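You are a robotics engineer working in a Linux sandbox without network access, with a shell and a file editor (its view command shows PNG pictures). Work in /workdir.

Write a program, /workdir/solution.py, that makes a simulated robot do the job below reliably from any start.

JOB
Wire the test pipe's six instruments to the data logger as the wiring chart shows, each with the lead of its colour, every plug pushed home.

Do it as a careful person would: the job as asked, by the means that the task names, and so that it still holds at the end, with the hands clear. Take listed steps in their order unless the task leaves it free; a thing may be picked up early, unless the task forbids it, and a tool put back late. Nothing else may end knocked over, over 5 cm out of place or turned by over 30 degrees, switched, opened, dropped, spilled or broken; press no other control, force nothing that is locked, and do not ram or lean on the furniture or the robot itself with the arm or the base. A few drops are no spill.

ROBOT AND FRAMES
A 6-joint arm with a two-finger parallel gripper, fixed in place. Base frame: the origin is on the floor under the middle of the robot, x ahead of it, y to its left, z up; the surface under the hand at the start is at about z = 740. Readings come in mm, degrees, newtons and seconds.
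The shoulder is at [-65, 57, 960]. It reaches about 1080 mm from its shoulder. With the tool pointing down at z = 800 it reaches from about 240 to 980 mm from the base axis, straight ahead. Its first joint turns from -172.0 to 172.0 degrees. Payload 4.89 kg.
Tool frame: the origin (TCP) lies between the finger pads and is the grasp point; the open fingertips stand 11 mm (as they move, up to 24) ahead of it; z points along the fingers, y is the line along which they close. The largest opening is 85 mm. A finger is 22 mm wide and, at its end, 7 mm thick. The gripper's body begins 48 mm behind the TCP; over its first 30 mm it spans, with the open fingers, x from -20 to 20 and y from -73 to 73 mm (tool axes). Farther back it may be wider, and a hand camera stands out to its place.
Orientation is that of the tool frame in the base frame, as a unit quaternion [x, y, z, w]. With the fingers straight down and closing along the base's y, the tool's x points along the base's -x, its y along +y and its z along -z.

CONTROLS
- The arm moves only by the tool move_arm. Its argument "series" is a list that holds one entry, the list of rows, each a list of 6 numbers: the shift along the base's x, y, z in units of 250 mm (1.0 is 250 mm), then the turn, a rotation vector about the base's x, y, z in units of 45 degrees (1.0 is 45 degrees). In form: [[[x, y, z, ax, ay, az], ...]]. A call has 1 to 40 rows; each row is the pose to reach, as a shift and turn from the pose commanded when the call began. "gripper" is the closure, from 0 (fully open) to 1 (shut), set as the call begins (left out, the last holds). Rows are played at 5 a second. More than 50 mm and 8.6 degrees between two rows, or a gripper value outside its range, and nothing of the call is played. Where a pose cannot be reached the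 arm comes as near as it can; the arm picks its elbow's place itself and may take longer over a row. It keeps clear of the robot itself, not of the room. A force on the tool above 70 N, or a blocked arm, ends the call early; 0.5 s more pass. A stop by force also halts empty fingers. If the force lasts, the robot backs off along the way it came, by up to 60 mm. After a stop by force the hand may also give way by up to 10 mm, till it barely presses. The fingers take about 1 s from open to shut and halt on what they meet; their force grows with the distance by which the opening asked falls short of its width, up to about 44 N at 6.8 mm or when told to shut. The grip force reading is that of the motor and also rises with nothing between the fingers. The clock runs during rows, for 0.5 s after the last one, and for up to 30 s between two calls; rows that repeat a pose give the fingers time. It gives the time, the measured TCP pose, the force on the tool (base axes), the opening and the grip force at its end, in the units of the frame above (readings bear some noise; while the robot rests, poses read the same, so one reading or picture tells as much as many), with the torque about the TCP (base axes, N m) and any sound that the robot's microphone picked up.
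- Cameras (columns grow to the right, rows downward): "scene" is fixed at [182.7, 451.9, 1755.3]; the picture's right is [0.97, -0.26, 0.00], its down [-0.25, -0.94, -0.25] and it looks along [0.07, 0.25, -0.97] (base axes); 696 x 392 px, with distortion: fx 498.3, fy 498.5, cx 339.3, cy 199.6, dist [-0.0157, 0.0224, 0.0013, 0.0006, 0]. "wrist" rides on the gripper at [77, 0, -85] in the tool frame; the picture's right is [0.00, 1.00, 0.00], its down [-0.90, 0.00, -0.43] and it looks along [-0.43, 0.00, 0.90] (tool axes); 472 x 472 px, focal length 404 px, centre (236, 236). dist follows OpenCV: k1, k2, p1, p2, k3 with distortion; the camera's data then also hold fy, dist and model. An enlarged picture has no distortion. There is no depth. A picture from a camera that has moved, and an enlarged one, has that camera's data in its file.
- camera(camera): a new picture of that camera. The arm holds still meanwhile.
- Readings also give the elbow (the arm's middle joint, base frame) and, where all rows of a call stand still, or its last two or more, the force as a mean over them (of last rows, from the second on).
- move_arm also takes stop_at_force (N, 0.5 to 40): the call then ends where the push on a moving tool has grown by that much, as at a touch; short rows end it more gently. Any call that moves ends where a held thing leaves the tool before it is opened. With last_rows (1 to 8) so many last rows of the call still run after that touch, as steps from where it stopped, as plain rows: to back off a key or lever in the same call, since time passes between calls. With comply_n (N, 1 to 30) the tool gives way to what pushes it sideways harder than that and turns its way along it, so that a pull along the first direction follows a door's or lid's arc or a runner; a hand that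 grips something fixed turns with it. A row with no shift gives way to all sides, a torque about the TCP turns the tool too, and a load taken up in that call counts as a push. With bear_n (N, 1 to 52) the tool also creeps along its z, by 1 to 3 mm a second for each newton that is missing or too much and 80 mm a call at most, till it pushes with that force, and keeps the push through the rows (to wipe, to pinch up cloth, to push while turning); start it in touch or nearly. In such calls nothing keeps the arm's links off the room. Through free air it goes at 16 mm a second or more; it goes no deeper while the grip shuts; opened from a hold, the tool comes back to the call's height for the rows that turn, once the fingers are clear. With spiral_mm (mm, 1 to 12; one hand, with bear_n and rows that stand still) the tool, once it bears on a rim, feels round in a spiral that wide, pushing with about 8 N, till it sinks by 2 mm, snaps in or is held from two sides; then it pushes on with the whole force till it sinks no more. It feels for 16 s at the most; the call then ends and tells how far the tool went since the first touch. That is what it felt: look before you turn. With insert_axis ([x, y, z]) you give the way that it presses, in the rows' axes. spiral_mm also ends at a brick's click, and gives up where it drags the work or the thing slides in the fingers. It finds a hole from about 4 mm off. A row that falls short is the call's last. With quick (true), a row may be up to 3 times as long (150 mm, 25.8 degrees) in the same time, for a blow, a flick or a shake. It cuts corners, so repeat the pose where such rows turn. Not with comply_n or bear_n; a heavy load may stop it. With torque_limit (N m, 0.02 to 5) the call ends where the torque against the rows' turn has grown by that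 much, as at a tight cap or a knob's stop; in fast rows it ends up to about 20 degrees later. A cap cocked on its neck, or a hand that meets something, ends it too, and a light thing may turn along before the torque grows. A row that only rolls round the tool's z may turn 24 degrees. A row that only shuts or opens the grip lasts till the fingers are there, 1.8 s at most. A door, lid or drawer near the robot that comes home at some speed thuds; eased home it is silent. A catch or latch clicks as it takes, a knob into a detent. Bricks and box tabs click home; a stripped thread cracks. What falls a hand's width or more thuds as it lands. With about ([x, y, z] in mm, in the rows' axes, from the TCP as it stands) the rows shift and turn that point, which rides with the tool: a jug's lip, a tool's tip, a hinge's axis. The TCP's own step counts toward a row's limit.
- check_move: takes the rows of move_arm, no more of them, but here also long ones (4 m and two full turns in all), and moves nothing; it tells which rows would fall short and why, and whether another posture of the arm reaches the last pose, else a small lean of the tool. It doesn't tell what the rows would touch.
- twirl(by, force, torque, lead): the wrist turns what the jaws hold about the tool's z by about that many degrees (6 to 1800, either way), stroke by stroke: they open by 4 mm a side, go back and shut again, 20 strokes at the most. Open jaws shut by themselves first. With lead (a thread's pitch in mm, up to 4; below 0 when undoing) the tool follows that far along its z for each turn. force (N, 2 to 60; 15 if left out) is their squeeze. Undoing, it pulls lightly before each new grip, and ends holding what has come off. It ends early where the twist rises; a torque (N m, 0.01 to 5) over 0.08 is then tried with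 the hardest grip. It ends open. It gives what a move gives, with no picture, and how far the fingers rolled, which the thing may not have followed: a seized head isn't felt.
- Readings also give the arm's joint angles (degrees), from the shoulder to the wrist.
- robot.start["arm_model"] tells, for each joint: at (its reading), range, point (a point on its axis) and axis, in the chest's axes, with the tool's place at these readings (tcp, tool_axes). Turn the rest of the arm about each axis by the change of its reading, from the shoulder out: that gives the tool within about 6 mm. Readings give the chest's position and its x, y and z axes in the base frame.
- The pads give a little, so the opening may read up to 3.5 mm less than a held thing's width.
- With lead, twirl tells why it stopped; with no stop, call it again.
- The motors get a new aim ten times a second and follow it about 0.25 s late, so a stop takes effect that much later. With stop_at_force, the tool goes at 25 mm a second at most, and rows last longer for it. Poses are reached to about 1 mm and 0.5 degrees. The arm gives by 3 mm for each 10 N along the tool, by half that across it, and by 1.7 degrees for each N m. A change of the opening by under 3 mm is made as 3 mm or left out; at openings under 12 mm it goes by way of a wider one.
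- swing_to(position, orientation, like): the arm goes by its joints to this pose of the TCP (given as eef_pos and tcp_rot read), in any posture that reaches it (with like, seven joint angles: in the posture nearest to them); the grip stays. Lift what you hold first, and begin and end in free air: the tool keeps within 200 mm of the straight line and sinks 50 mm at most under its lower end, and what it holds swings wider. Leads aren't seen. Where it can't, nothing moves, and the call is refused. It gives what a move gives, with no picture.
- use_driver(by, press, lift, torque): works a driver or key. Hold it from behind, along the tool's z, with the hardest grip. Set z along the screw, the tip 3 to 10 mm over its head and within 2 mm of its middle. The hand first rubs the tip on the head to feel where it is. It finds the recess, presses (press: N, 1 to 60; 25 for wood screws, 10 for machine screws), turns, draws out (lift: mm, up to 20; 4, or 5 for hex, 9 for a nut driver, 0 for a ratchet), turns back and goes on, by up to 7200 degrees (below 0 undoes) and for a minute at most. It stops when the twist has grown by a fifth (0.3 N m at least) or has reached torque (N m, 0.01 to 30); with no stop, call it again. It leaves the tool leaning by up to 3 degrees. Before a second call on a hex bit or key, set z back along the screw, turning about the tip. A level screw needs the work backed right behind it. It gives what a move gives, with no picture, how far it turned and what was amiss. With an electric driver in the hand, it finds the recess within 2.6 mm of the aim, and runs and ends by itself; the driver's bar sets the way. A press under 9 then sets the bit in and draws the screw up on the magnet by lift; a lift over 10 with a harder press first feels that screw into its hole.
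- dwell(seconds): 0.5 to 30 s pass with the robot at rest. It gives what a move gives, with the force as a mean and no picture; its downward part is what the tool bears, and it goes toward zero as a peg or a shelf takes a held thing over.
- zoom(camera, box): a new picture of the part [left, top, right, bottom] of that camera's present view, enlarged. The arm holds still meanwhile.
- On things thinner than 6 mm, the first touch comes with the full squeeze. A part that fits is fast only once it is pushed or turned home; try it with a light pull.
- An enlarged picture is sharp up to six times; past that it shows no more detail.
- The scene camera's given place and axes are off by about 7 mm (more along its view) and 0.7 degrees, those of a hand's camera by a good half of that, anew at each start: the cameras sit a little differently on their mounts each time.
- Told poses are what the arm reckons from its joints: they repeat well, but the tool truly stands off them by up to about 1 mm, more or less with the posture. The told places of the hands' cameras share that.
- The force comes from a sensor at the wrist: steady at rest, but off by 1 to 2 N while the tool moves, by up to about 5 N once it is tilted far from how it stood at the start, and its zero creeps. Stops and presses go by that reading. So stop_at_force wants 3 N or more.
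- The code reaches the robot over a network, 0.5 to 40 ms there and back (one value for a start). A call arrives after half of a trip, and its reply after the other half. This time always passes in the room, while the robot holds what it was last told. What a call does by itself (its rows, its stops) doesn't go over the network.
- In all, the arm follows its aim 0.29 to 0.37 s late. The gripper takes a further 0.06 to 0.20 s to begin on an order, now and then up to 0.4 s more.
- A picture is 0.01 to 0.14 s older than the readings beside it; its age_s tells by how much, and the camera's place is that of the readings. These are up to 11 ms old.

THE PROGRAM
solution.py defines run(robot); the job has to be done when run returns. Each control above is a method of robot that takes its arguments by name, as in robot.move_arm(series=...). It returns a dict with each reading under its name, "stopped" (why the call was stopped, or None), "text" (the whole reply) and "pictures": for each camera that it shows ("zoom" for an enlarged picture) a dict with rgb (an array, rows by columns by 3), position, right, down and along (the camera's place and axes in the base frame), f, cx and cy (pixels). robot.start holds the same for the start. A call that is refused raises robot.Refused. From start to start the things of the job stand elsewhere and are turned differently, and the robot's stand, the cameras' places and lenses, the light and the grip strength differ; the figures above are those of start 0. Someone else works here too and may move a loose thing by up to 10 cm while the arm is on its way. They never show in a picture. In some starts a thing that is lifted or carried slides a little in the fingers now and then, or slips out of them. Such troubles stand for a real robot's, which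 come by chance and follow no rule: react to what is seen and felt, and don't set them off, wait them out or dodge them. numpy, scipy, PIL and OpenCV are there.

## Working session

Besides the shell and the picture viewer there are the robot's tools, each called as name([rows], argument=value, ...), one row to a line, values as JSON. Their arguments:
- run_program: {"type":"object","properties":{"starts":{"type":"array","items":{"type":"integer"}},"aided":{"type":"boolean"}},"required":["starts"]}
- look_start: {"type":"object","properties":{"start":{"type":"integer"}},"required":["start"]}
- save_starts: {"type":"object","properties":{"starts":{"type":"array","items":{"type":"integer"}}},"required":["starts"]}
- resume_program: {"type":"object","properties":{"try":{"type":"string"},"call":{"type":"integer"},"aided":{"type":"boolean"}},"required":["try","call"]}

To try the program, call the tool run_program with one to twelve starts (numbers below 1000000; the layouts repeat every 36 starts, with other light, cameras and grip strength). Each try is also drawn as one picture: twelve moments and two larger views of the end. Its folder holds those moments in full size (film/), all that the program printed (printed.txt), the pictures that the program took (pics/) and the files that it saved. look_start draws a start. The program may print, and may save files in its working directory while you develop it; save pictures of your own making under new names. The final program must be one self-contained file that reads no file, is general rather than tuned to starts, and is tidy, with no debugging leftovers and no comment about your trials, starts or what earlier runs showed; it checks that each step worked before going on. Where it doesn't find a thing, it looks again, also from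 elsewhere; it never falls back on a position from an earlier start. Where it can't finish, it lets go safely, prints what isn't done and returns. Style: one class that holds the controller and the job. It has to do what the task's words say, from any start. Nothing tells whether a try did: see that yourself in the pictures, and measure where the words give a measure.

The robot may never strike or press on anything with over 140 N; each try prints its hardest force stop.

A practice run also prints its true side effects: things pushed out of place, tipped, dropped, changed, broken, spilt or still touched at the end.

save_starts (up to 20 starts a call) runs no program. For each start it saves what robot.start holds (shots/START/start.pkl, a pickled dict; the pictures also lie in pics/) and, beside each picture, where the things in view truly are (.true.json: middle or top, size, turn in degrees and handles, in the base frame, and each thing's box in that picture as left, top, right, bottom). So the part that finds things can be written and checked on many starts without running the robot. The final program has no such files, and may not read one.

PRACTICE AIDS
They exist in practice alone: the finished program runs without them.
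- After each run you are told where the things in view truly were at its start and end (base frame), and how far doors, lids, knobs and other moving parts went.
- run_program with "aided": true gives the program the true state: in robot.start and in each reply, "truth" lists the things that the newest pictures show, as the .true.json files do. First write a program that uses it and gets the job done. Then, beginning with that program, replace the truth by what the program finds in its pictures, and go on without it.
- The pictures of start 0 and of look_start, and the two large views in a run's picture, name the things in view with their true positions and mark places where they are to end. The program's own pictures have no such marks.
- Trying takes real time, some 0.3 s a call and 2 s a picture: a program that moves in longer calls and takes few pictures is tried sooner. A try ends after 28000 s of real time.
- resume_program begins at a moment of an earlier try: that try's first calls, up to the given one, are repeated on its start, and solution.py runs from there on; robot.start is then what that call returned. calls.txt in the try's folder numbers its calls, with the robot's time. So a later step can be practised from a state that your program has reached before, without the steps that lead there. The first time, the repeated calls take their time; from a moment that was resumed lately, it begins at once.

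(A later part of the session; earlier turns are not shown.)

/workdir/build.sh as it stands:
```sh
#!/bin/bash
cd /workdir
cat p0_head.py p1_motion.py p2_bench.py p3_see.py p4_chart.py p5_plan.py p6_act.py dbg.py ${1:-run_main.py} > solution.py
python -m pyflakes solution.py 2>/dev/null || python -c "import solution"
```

```bash
cd /workdir && cat p2_bench.py p4_chart.py
```

```text
    # ---------------------------------------------------------------- finding the bench

    @staticmethod
    def bench_pattern():
        """Points on and round the pipe and logger, with how light and how coppery each should look."""
        points = []
        for x in range(-108, 109, 24):
            points += [(x, 28, 65, 0, 0), (x, 0, 22, 0, 0), (x, -28, 0, 0.8, 0)]
        for side in (-1, 1):
            for dx in (-10, 10):
                points += [(side * 180 + dx, 28, 63, 0, 0), (side * 180 + dx, 16, 42, 0, 0)]
                points += [(side * x + dx, y, 63, 0.9, 0) for x in (240, 300) for y in (30, 58)]
            for x in (180, 240, 300):
                points += [(side * x, -20, 0, 0.8, 0), (side * x, 24, 14, 0, 0)]
            points += [(side * 338, 58, 45, 0, 0), (side * 400, 40, 0, 0.8, 0), (side * 400, 0, 0, 0.8, 0)]
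            points += [(side * x, 58, 38, 0.4, 1) for x in (352, 356)]
        return np.array(points, float)

    def bench_scores(self, view, image, poses):
        pattern = self.bench_pattern()
        wanted = pattern[:, 3] - pattern[:, 3].mean()
        scores = []
        for part in np.array_split(poses, len(poses) // 8000 + 1):
            cos, sin = np.cos(np.radians(part[:, 2:])), np.sin(np.radians(part[:, 2:]))
            x = part[:, :1] + pattern[:, 0] * sin + pattern[:, 1] * cos
            y = part[:, 1:2] - pattern[:, 0] * cos + pattern[:, 1] * sin
            seen = self.sample(view, image, np.stack([x, y, np.broadcast_to(pattern[:, 2] + TABLE_Z, x.shape)], -1))
            valid = np.isfinite(seen[..., 0])
            light, copper = np.moveaxis(np.nan_to_num(seen), -1, 0)
            light = (light - light.sum(1, keepdims=True) / np.maximum(valid.sum(1, keepdims=True), 1)) * valid
            match = light @ wanted / np.linalg.norm(wanted) / np.sqrt((light ** 2).sum(1) + 0.01 * len(pattern))
            scores.append(match + 0.2 * copper @ pattern[:, 4] / pattern[:, 4].sum())
        return np.concatenate(scores)

    def bench_guesses(self, view):
        """The best matches of the bench in a view, as (score, (x, y, heading)), the best first."""
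        rgb = view["rgb"] / np.median(view["rgb"], (0, 1))
        copper = cv2.dilate(np.clip((rgb[..., 0] - rgb[..., 2]) / 0.4, 0, 1), np.ones((3, 3)))
        image = np.dstack([np.minimum(rgb.mean(2), 1.2), copper]).astype(np.float32)
        hidden = self.unhidden(view) == 0
        coarse, fine = (np.where(hidden[..., None], np.float32(np.nan), cv2.GaussianBlur(image, (0, 0), blur))
                        for blur in (2.0, 1.2))
        x, y, skew = (a.ravel() for a in np.meshgrid(*[np.arange(-1100, 1100, 16.0)] * 2, np.arange(-48, 49, 4.0)))
        uv = self.project(view, np.c_[x, y, np.full(len(x), TABLE_Z)])
        keep = (np.abs(np.hypot(x, y) - 750) < 300) & ((uv > 0) & (uv < image.shape[1::-1])).all(1)
        poses = np.c_[x, y, np.degrees(np.arctan2(y, x)) + skew][keep]
        if not len(poses):
            return []
        scores, guesses = self.bench_scores(view, coarse, poses), []
        near = np.stack(np.meshgrid(*[np.arange(-24, 25, 3.0)] * 2, np.arange(-5, 5.1)), -1).reshape(-1, 3)
        for _ in range(4):
            pose = poses[scores.argmax()]
            scores[np.hypot(*(poses[:, :2] - pose[:2]).T) < 60] = -1
            local = self.bench_scores(view, fine, pose + near)
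            guesses.append((local.max(), tuple(pose + near[local.argmax()])))
        return sorted(guesses, reverse=True)

    def socket_matches(self, view, socket, reach, grain=0.2):
        """How well the socket's look fits at each shift along its face, up to reach each way; None if not in view."""
        half = np.array(socket.kind.hole) + 2.0
        x, z = np.meshgrid(*[np.arange(-round(h / grain), round(h / grain) + 1) * grain for h in half])
        if socket.kind.round:
            edge = np.hypot(x, z) - socket.kind.hole[0]
        else:
            edge = np.maximum(np.abs(x) - socket.kind.hole[0], np.abs(z) - socket.kind.hole[1])
        look = np.where(edge < 0, 0.1, np.where(edge < 0.8, 0.7, 0.75 if socket.light else 0.22))
        x, z = np.meshgrid(*[np.arange(-(n // 2) - round(reach / grain), n // 2 + round(reach / grain) + 1) * grain
                             for n in look.shape[::-1]])
        points = self.to_base(socket.place + np.stack([x, 0 * x, z], -1))
        patch = self.sample(view, view["rgb"].mean(2), points)
        if not np.isfinite(patch).all():
            return None
        pixel = np.linalg.norm(self.to_base(socket.place) - view["pos"]) / view["f"][0]
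        look = cv2.GaussianBlur(look.astype(np.float32), (0, 0), max(pixel, 0.2) / grain)
        return cv2.matchTemplate(patch, look, cv2.TM_CCOEFF_NORMED)

    @staticmethod
    def peak(scores, grain=0.2):
        """The height of a map's peak and its shift from the map's middle."""
        row, col = np.unravel_index(scores.argmax(), scores.shape)
        shift = np.array([col, row], float) - np.array(scores.shape[::-1]) // 2
        if 0 < row < len(scores) - 1 and 0 < col < scores.shape[1] - 1:
            for k, (a, b, c) in enumerate((scores[row, col - 1:col + 2], scores[row - 1:row + 2, col])):
                shift[k] += 0.5 * (a - c) / min(a - 2 * b + c, -1e-9)
            return scores[row, col], shift * grain
        return 0.0, shift * grain

    def sight_sockets(self, view, reach):
        """The sockets that a view shows, each with the pixel of its middle."""
        clear = cv2.erode(self.unhidden(view), np.ones((25, 25)))
        maps = {s: self.socket_matches(view, s, reach) for s in SOCKETS
                if self.sample(view, clear, self.to_base([[s.place]]), 0)[0, 0] > 0.5}
        maps = {s: m for s, m in maps.items() if m is not None}
        if not maps:
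            return []
        _, common = self.peak(sum(ndimage.maximum_filter(m, 7) + 0.3 * m for m in maps.values()))
        span = (np.arange(len(next(iter(maps.values())))) * 0.2) - reach
        far = np.hypot(span[None] - common[0], span[:, None] - common[1]) > 3.5
        found = []
        for socket, scores in maps.items():
            score, (dx, dz) = self.peak(np.where(far, scores - 1, scores))
            if score > 0.65:
                found.append((socket, self.project(view, self.to_base(np.add(socket.place, (dx, 0, dz))))))
        return found

    def adjust(self, sightings):
        """Fits the bench's pose and the camera's mount to the sightings; returns their typical miss in pixels."""
        def misses(values):
            self.set_bench(*values[:4])
            errors = [self.project(self.remounted(view["told"], values[4:]), self.to_base(socket.place)) - pixel
                      for view, found in sightings for socket, pixel in found]
            return np.r_[np.ravel(errors), (values[2] - TABLE_Z) / 4, values[4:7] / 8, values[7:] / 0.8]

        heading = np.degrees(np.arctan2(self.axes[1, 1], self.axes[0, 1]))
        fit = least_squares(misses, np.r_[self.origin, heading, self.mount], loss="soft_l1", f_scale=1.0)
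        self.mount = fit.x[4:]
        return np.median(np.abs(misses(fit.x)[:-7]))

    def gauge_bench(self):
        """Looks at the sockets from several sides, which places both the bench and the camera on its mount."""
        sightings = []
        for place, yaw, pitch in (((0, -110, 150), 0, 38), ((-235, -70, 115), 0, 40), ((-70, -35, 115), -35, 12),
                                  ((0, -5, 120), 0, 0), ((70, -35, 115), 35, 12), ((235, -70, 115), 0, 40)):
            view = self.look_from(place, yaw, pitch)
            found = self.sight_sockets(view, 14 if len(sightings) < 2 else 8)
            if len(found) >= 2:
                sightings.append((view, found))
                miss = self.adjust(sightings)
                self.log("gauge", len(found), round(miss, 2), self.origin.round(1), self.mount.round(2))  #DBG
            elif not sightings:
                break
        if len(sightings) < 4 or miss > 1.5:
            raise Trouble("the sockets are not where the bench seemed to be")

    def spot_bench(self, post, aim):
        """Turns the hand's camera from a high post toward a place; goes near only if the bench is surely there."""
        toward = aim - post[:2]
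        self.set_bench(*aim, TABLE_Z, np.degrees(np.arctan2(toward[1], toward[0])))
        self.mount = np.zeros(6)
        place, pitch = self.to_bench(post), np.clip(np.degrees(np.arctan2(np.linalg.norm(toward) + 100, 480)) - 18, 0, 40)
        for least, stray in ((0.72, np.inf), (0.78, 80)):
            view = self.look_from(place, 0, pitch)
            score, (x, y, heading) = max(self.bench_guesses(view), default=(0, (0, 0, 0)))
            self.log("bench", np.round(aim), round(float(score), 2), np.round((x, y, heading)))  #DBG
            if score < least or np.hypot(x - self.origin[0], y - self.origin[1]) > stray:
                raise Trouble("the data logger is not in this view")
            self.set_bench(x, y, TABLE_Z, heading)
            place, pitch = (0, -270, 470), 18
        self.gauge_bench()
        self.balance(view)

    def find_bench(self):
        """Looks for the bench where the scene camera suggests, then all round."""
        scene = self.view_of(self.robot.start["pictures"]["scene"])
        bearing = np.degrees(np.arctan2(self.pos[1], self.pos[0]))
        post = np.r_[self.pos[:2] * min(1.0, 500 / np.hypot(*self.pos[:2])), TABLE_Z + 470]
        aims = [np.array(pose[:2]) for score, pose in self.bench_guesses(scene) if score > 0.6][:2]
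        aims += [self.turn(UP, bearing + swing)[:2, 0] * 800 for swing in (0, 25, -25, 50, -50)]
        for aim in aims:
            try:
                return self.spot_bench(post, aim)
            except Trouble as trouble:
                print(f"setback: {trouble}")
        raise Trouble("the data logger was not found")


    # ---------------------------------------------------------------- the wiring chart

    def chart_plan(self, view):
        """Each colour's two sockets, from the lines that leave the chart's picture of the rig; None if unreadable."""
        x, slant = np.meshgrid(np.arange(-340.0, 340), np.arange(380.0, 70, -1))
        sheet = self.to_base(np.stack([x, 95 + 0.5 * slant, 0.866 * slant], -1))
        light = self.sample(view, view["rgb"].mean(2), sheet, 255.0)
        dark = (light < 0.55 * np.median(light)) & (self.sample(view, self.unhidden(view), sheet, 0.0) > 0.5)
        dark &= self.sample(view, sum(self.colours(view)[colour] for colour in HUES), sheet, 0.0) < 0.5
        solid = ndimage.binary_opening(ndimage.binary_fill_holes(dark), np.ones((15, 15)))
        shapes, _ = cv2.findContours(solid.astype(np.uint8), cv2.RETR_EXTERNAL, cv2.CHAIN_APPROX_SIMPLE)
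        maps = np.array([self.sample(view, self.colours(view)[colour], sheet, 0.0) for colour in HUES])
        for shape in sorted(shapes, key=cv2.contourArea, reverse=True):
            corners = cv2.boxPoints(cv2.minAreaRect(shape))
            left, right = sorted(sorted(corners, key=lambda corner: corner[1])[2:], key=lambda corner: corner[0])
            along = (right - left) / LOGGER_WIDTH
            down, ends = np.array([-along[1], along[0]]), {}
            for socket in SOCKETS:
                u, v = np.meshgrid(socket.place[0] + np.arange(-14, 15), np.arange(14, 40))
                spots = (left + right) / 2 + u[..., None] * along + v[..., None] * down
                shares = [ndimage.map_coordinates(m, spots.T[::-1], order=1).mean() for m in maps]
                ends.setdefault(COLOURS[np.argmax([*shares, 0.05])], []).append(socket)
            if all(len(pair) == 2 and pair[0].kind == pair[1].kind
                   and pair[0].name.startswith("port") != pair[1].name.startswith("port") for pair in ends.values()):
                return {colour: tuple(pair) for colour, pair in ends.items()}
        return None

    def read_chart(self):
        for place, yaw, pitch in (((0, -200, 290), 0, 48), ((0, -120, 300), 0, 40), ((-80, -200, 300), -12, 45),
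                                  ((80, -200, 300), 12, 45), ((0, -280, 330), 0, 42)):
            self.plan = self.chart_plan(self.look_from(place, yaw, pitch))
            if self.plan:
                return
        raise Trouble("the wiring chart could not be read")
```

```bash
cd /workdir && cat p3_see.py; cat summ.py show.py top.py | head -120
```

```text
    # ---------------------------------------------------------------- seeing leads and plugs

    def bench_points(self, view, height):
        """For each pixel, the point in the bench frame where its ray meets the level at this height."""
        rows, cols = view["rgb"].shape[:2]
        uv = np.stack(np.meshgrid(np.arange(cols), np.arange(rows)), -1) + 0.5
        rays = np.dstack([(uv - view["centre"]) / view["f"], np.ones((rows, cols))]) @ view["axes"].T @ self.axes
        eye = self.to_bench(view["pos"])
        return eye + rays * ((height - eye[2]) / np.minimum(rays[..., 2:], -1e-3))

    def table_mask(self, view):
        """The pixels that show the table in front of the sockets, or things on it."""
        x, y, _ = np.moveaxis(self.bench_points(view, 0.0), -1, 0)
        return (self.unhidden(view) > 0) & (y < np.where(np.abs(x) < 145, -2, 14)) & (y > -480) & (np.abs(x) < 560)

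    def balance(self, view):
        grey = np.median(view["rgb"][self.table_mask(view)], 0)
        self.gains = (grey.mean() / grey).astype(np.float32)

    def colours(self, view):
        """For each lead's colour, how surely each pixel has it (0 to 1)."""
        if "colours" not in view:
            rgb = cv2.GaussianBlur(view["rgb"], (0, 0), 0.6) * self.gains
            hue, saturation, value = cv2.split(cv2.cvtColor(rgb, cv2.COLOR_RGB2HSV))
            vivid = np.clip((saturation - 0.28) / 0.24, 0, 1) * np.clip((value - 22) / 18, 0, 1)
            maps = {name: vivid * (np.abs((hue - middle + 180) % 360 - 180) < (12.5 if middle % 300 < 60 else 30))
                    for name, middle in HUES.items()}
            table = self.table_mask(view)
            light, plain = rgb.mean(2), table & (saturation < 0.2)
            blur = 14 * view["f"][0] / (view["pos"][2] - self.origin[2]) / 8
            small, weight = cv2.resize(light, None, fx=1 / 8, fy=1 / 8, interpolation=cv2.INTER_NEAREST), None
            usable = cv2.resize(plain.astype(np.float32), small.shape[::-1], interpolation=cv2.INTER_NEAREST)
            level = np.median(light[plain]) if plain.any() else light.mean()
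            for _ in range(3):
                weight = usable * (np.abs(small / level - 0.95) < 0.25) + 1e-4
                level = cv2.GaussianBlur(small * weight, (0, 0), blur) / cv2.GaussianBlur(weight, (0, 0), blur)
            ratio = light / np.maximum(cv2.resize(level, light.shape[::-1]), 1)
            maps["white"] = np.clip((ratio - 1.12) / 0.16, 0, 1) * plain
            view["colours"] = {name: m.astype(np.float32) for name, m in maps.items()}
        return view["colours"]

    def edge_image(self, view, colour):
        """An image that drops at the outline of a thing of this colour."""
        key = "edges of " + colour
        if key not in view:
            rgb = cv2.GaussianBlur(view["rgb"], (0, 0), 0.9) * self.gains
            light = rgb.mean(2)
            chroma = rgb - light[..., None]
            if colour == "white":
                view[key] = np.log(np.maximum(light - 1.5 * np.linalg.norm(chroma, axis=2), 0) + 40).astype(np.float32)
            else:
                tint = np.cos(np.radians(HUES[colour] - np.array([0, 120, 240]))) / np.sqrt(1.5)
                along = chroma @ tint
                aside = np.sqrt(np.maximum((chroma ** 2).sum(2) - along ** 2, 0))
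                view[key] = (np.maximum(along - 1.2 * aside, 0) / (0.5 * light + 45)).astype(np.float32)
        return view[key]

    @staticmethod
    def grid(xs, ys, z=0.0):
        return np.stack([*np.meshgrid(xs, ys), np.full((len(ys), len(xs)), z)], -1).reshape(-1, 3)

    def find_plugs(self, view, colour):
        """The plugs of this colour that lie in a view, by their outline from above, the clearest first."""
        maps = self.colours(view)
        own = maps[colour] * self.table_mask(view)
        for socket in self.plan[colour]:
            if socket in self.seated:
                own = own * ~self.plug_mask(view, self.seated_plug(socket), 2.0)
        others = np.clip(sum(m for name, m in maps.items() if name != colour), 0, 1)
        floor = self.bench_points(view, BODY_HEIGHT / 2)
        pixel = (view["pos"][2] - self.origin[2]) / view["f"][0]
        thick = cv2.distanceTransform((own > 0.5).astype(np.uint8), cv2.DIST_L2, 3) * pixel > 3.6
        thick = cv2.dilate(thick.astype(np.uint8), np.ones((int(5 / pixel) | 1,) * 2)) > 0
        spots = np.unique((floor[thick][:, :2] / 1.5).round(), axis=0) * 1.5
        if not len(spots):
            return []
        spots = spots[np.linspace(0, len(spots) - 1, min(len(spots), 3000)).astype(int)]
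        half = self.kind(colour).width / 2
        parts = ((self.grid(np.linspace(-12, 12, 7), np.linspace(2 - half, half - 2, 3)), 1.0, own + 0.5 * others),
                 (self.grid([-17, -20, -23, -27], [0]), 0.4, own + 0.5 * others),
                 (self.grid([18.5, 21], [-4.5, -2.5, 2.5, 4.5]), -0.5, own),
                 (self.grid([-21, -25], [-6.5, 6.5]), -0.3, own),
                 (self.grid([-10, 0, 10], [-half - 4.5, half + 4.5]), -0.7, own))
        centres = self.to_base(np.c_[spots, np.full(len(spots), BODY_HEIGHT / 2)])
        rots = [self.axes @ self.turn(UP, yaw) for yaw in range(0, 360, 8)]
        scores = np.array([sum(weight * self.sample(view, image, centres[:, None] + points @ rot.T, 0.0).mean(1)
                               for points, weight, image in parts) / 1.4 for rot in rots])
        scores = 0.7 * scores + 0.3 * ndimage.uniform_filter1d(scores, 3, axis=0, mode="wrap")
        plugs = []
        while scores.max() > 0.62 and len(plugs) < 4:
            turn, spot = np.unravel_index(scores.argmax(), scores.shape)
            plugs.append(Plug(colour, centres[spot], rots[turn], float(scores.max())))
            local = np.abs((centres - centres[spot]) @ rots[turn])
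            scores[:, (local[:, 0] < 26) & (local[:, 1] < 10)] = 0
        return plugs

    def kind(self, colour):
        return self.plan[colour][0].kind

    def seated_plug(self, socket):
        colour = next(colour for colour, ends in self.plan.items() if socket in ends)
        return Plug(colour, self.to_base(np.subtract(socket.place, (0, BODY_LENGTH / 2, 0))),
                    self.axes @ self.turn(UP, 90), 1.0)

    def body_corners(self, colour, margin):
        half = np.array([BODY_LENGTH, self.kind(colour).width, BODY_HEIGHT]) / 2 + margin
        return half * [(x, y, z) for x in (-1, 1) for y in (-1, 1) for z in (-1, 1)]

    def plug_mask(self, view, plug, margin):
        mask = np.zeros(view["rgb"].shape[:2], np.uint8)
        outline = self.project(view, plug.pos + self.body_corners(plug.colour, margin) @ plug.rot.T)
        return cv2.fillConvexPoly(mask, cv2.convexHull(outline.round().astype(np.int32)), 1) > 0

    def outline(self, view, plug):
        """Points on the plug's outline in a view with their outward normals, both in the plug's frame."""
        eye = (view["pos"] - plug.pos) @ plug.rot
        corners = self.body_corners(plug.colour, -BODY_ROUNDING)
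        flat = self.project(view, plug.pos + corners @ plug.rot.T).astype(np.float32)
        ring = corners[cv2.convexHull(flat, returnPoints=False).ravel()]
        sides = np.cross(np.roll(ring, -1, 0) - ring, ring - eye)
        sides *= np.sign((sides * ring).sum(1, keepdims=True)) / np.linalg.norm(sides, axis=1, keepdims=True)
        points, normals = [], []
        for a, b, side, before in zip(ring, np.roll(ring, -1, 0), sides, np.roll(sides, 1, 0)):
            count = int(np.linalg.norm(np.cross(b - a, eye)) / np.linalg.norm(eye) / 1.5) + 1
            spokes = [(a + (b - a) * (k + 0.5) / count, side) for k in range(count)]
            spokes += [(a, before * share + side * (1 - share)) for share in (0.3, 0.7)]
            for core, normal in spokes:
                normal = normal / np.linalg.norm(normal)
                points.append(core + BODY_ROUNDING * normal)
                normals.append(normal)
        across = np.cross([1, 0, 0], eye)
        across /= np.linalg.norm(across)
        clear = [p[0] > -8 or abs(p @ across) > SLEEVE_RADII[0] + 0.5 for p in points]
        points, normals = [p for p, c in zip(points, clear) if c], [n for n, c in zip(normals, clear) if c]
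        for side in (-across, across):
            for share in (0.35, 0.5, 0.65, 0.8):
                radius = SLEEVE_RADII[0] + share * (SLEEVE_RADII[1] - SLEEVE_RADII[0])
                points.append(side * radius - [BODY_LENGTH / 2 + share * SLEEVE_LENGTH, 0, 0])
                normals.append(side)
        return np.array(points), np.array(normals)

    def edge_marks(self, view, plug, reach):
        """Where the picture has an edge near each outline point: points, image normals, offsets along them, weights."""
        points, normals = self.outline(view, plug)
        world = plug.pos + points @ plug.rot.T
        pixels = self.project(view, world)
        stride = self.project(view, world + normals @ plug.rot.T) - pixels
        offsets = np.arange(-reach - 0.3, reach + 0.35, 0.1)
        uv = (pixels[:, None] + offsets[:, None] * stride[:, None]).astype(np.float32)
        profile = cv2.remap(self.edge_image(view, plug.colour), uv[..., 0], uv[..., 1], cv2.INTER_LINEAR,
                            borderValue=np.nan)
        drop = np.nan_to_num(profile[:, :-6] - profile[:, 6:])
        offsets = offsets[3:-3]
        best = (drop * (1 - 0.4 * (offsets / reach) ** 2)).argmax(1)
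        top = drop[np.arange(len(drop)), best]
        near = np.clip(drop - 0.6 * top[:, None], 0, None) * (np.abs(offsets - offsets[best, None]) < 0.7) + 1e-9
        found = (near * offsets).sum(1) / near.sum(1)
        scale = np.linalg.norm(stride, axis=1)
        normal = stride / scale[:, None] ** 2
        weight = np.clip(top / (0.12 * np.minimum(scale / 2.5, 1)) - 0.3, 0, 1)
        return points, normal, (pixels * normal).sum(1) + found, weight

    def fit_plug(self, views, plug, spread, reaches=(3.0, 1.6, 0.9)):
        """Fits a plug's pose to its outline; spread is how far it may be off (shift, then turn, in its own frame).

        The score of the result is the share of the outline that has an edge on it, in the view where that is least.
        """
        def posed(change):
            return plug._replace(pos=plug.pos + plug.rot @ change[:3],
                                 rot=plug.rot @ Rotation.from_rotvec(change[3:6], degrees=True).as_matrix())

        def gaps(change, marks):
            now = posed(change)
            return [(self.project(view, now.pos + points @ now.rot.T) * normal).sum(1) + change[6] - offset
                    for view, (points, normal, offset, _) in zip(views, marks)]

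        def misses(change, marks, noise):
            robust = [mark[3] * np.sign(gap) * np.sqrt(np.log1p((gap / noise) ** 2))
                      for gap, mark in zip(gaps(change, marks), marks)]
            return np.r_[np.concatenate(robust) * 0.7, change / spread]

        change, spread = np.zeros(7), np.r_[spread, BLEED]
        for reach in reaches:
            marks = [self.edge_marks(view, posed(change), reach) for view in views]
            change = least_squares(misses, change, args=(marks, reach / 4), x_scale=spread, max_nfev=25).x
        score = min(np.mean((np.abs(gap) < 0.5) * mark[3]) for gap, mark in zip(gaps(change, marks), marks))
        return posed(change)._replace(score=float(score))

import sys,glob,re
for d in sorted(sum([glob.glob(f'runs/{a}*') for a in sys.argv[1:]],[])):
    L=open(d+'/log.txt').read().split('\n')
    n=sum('SEATED' in l for l in L); ent=sum('] enter' in l for l in L)
    print('==',d,'seated',n,'enters',ent,'end',L[-2][:12])
    for l in L:
        if re.search(r'TROUBLE|FAULT|END|tug |blocked|call:|resync|put down|MISS|REPUSH',l) or re.search(r'enter \((?!0, 0)',l): print('   ',l[:150])
import sys
from util import *
from mont import mont
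ims=[];lab=[];cols=4;scale=1.0
for a in sys.argv[1:]:
    if a.startswith('c='): cols=int(a[2:]); continue
    if a.startswith('s='): scale=float(a[2:]); continue
    run,ns=a.split(':')
    for n in ns.split(','):
        ims.append(bgr(view('runs/'+run,int(n)))); lab.append(f'{run[-7:]} {n}')
mont(ims,'tmp/a.png',cols,scale,lab)
import sys
from util import *
from mont import mont
def topmap(run,ns,s=1.5):
    vs=[view(run,n) for n in ns]; w=wiring(vs[-1])
    x,y=np.meshgrid(np.arange(-480,480,s),np.arange(70,-470,-s))
    P=w.to_base(np.stack([x,y,0*x+4],-1)); best=np.full(x.shape,np.inf); im=np.zeros((*x.shape,3),np.float32)
    for v in vs:
        rgb=w.sample(v,v['rgb'],P); ok=np.isfinite(rgb[...,0])&(w.sample(v,w.unhidden(v),P,0.0)>0.5)
        r=P-v['pos']; sl=np.where(ok,np.hypot(r[...,0],r[...,1])/abs(r[...,2]),np.inf)
        m=sl<best; im[m]=rgb[m]; best[m]=sl[m]
    im=np.ascontiguousarray(im[:,:,::-1]).clip(0,255).astype(np.uint8)
    for Y in (-100,-200,-300,-400): im[int((70-Y)/s),::6]=(0,255,255)
    for X in range(-400,401,100): im[::6,int((X+480)/s)]=(0,255,255)
    return im
if __name__=='__main__':
    ims=[];lab=[];cols=2;s=1.5
    for a in sys.argv[1:]:
        if a.startswith('c='): cols=int(a[2:]); continue
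        if a.startswith('s='): s=float(a[2:]); continue
        run,ns=a.split(':')
        for n in ns.split(','):
            n=int(n); ims.append(topmap('runs/'+run,(n-2,n-1,n),s)); lab.append(f'{run[4:]} {n}')
    mont(ims,'tmp/a.png',cols,1.0,lab)
```

```bash
cd /workdir && ./build.sh
```

```text
(no output)
```

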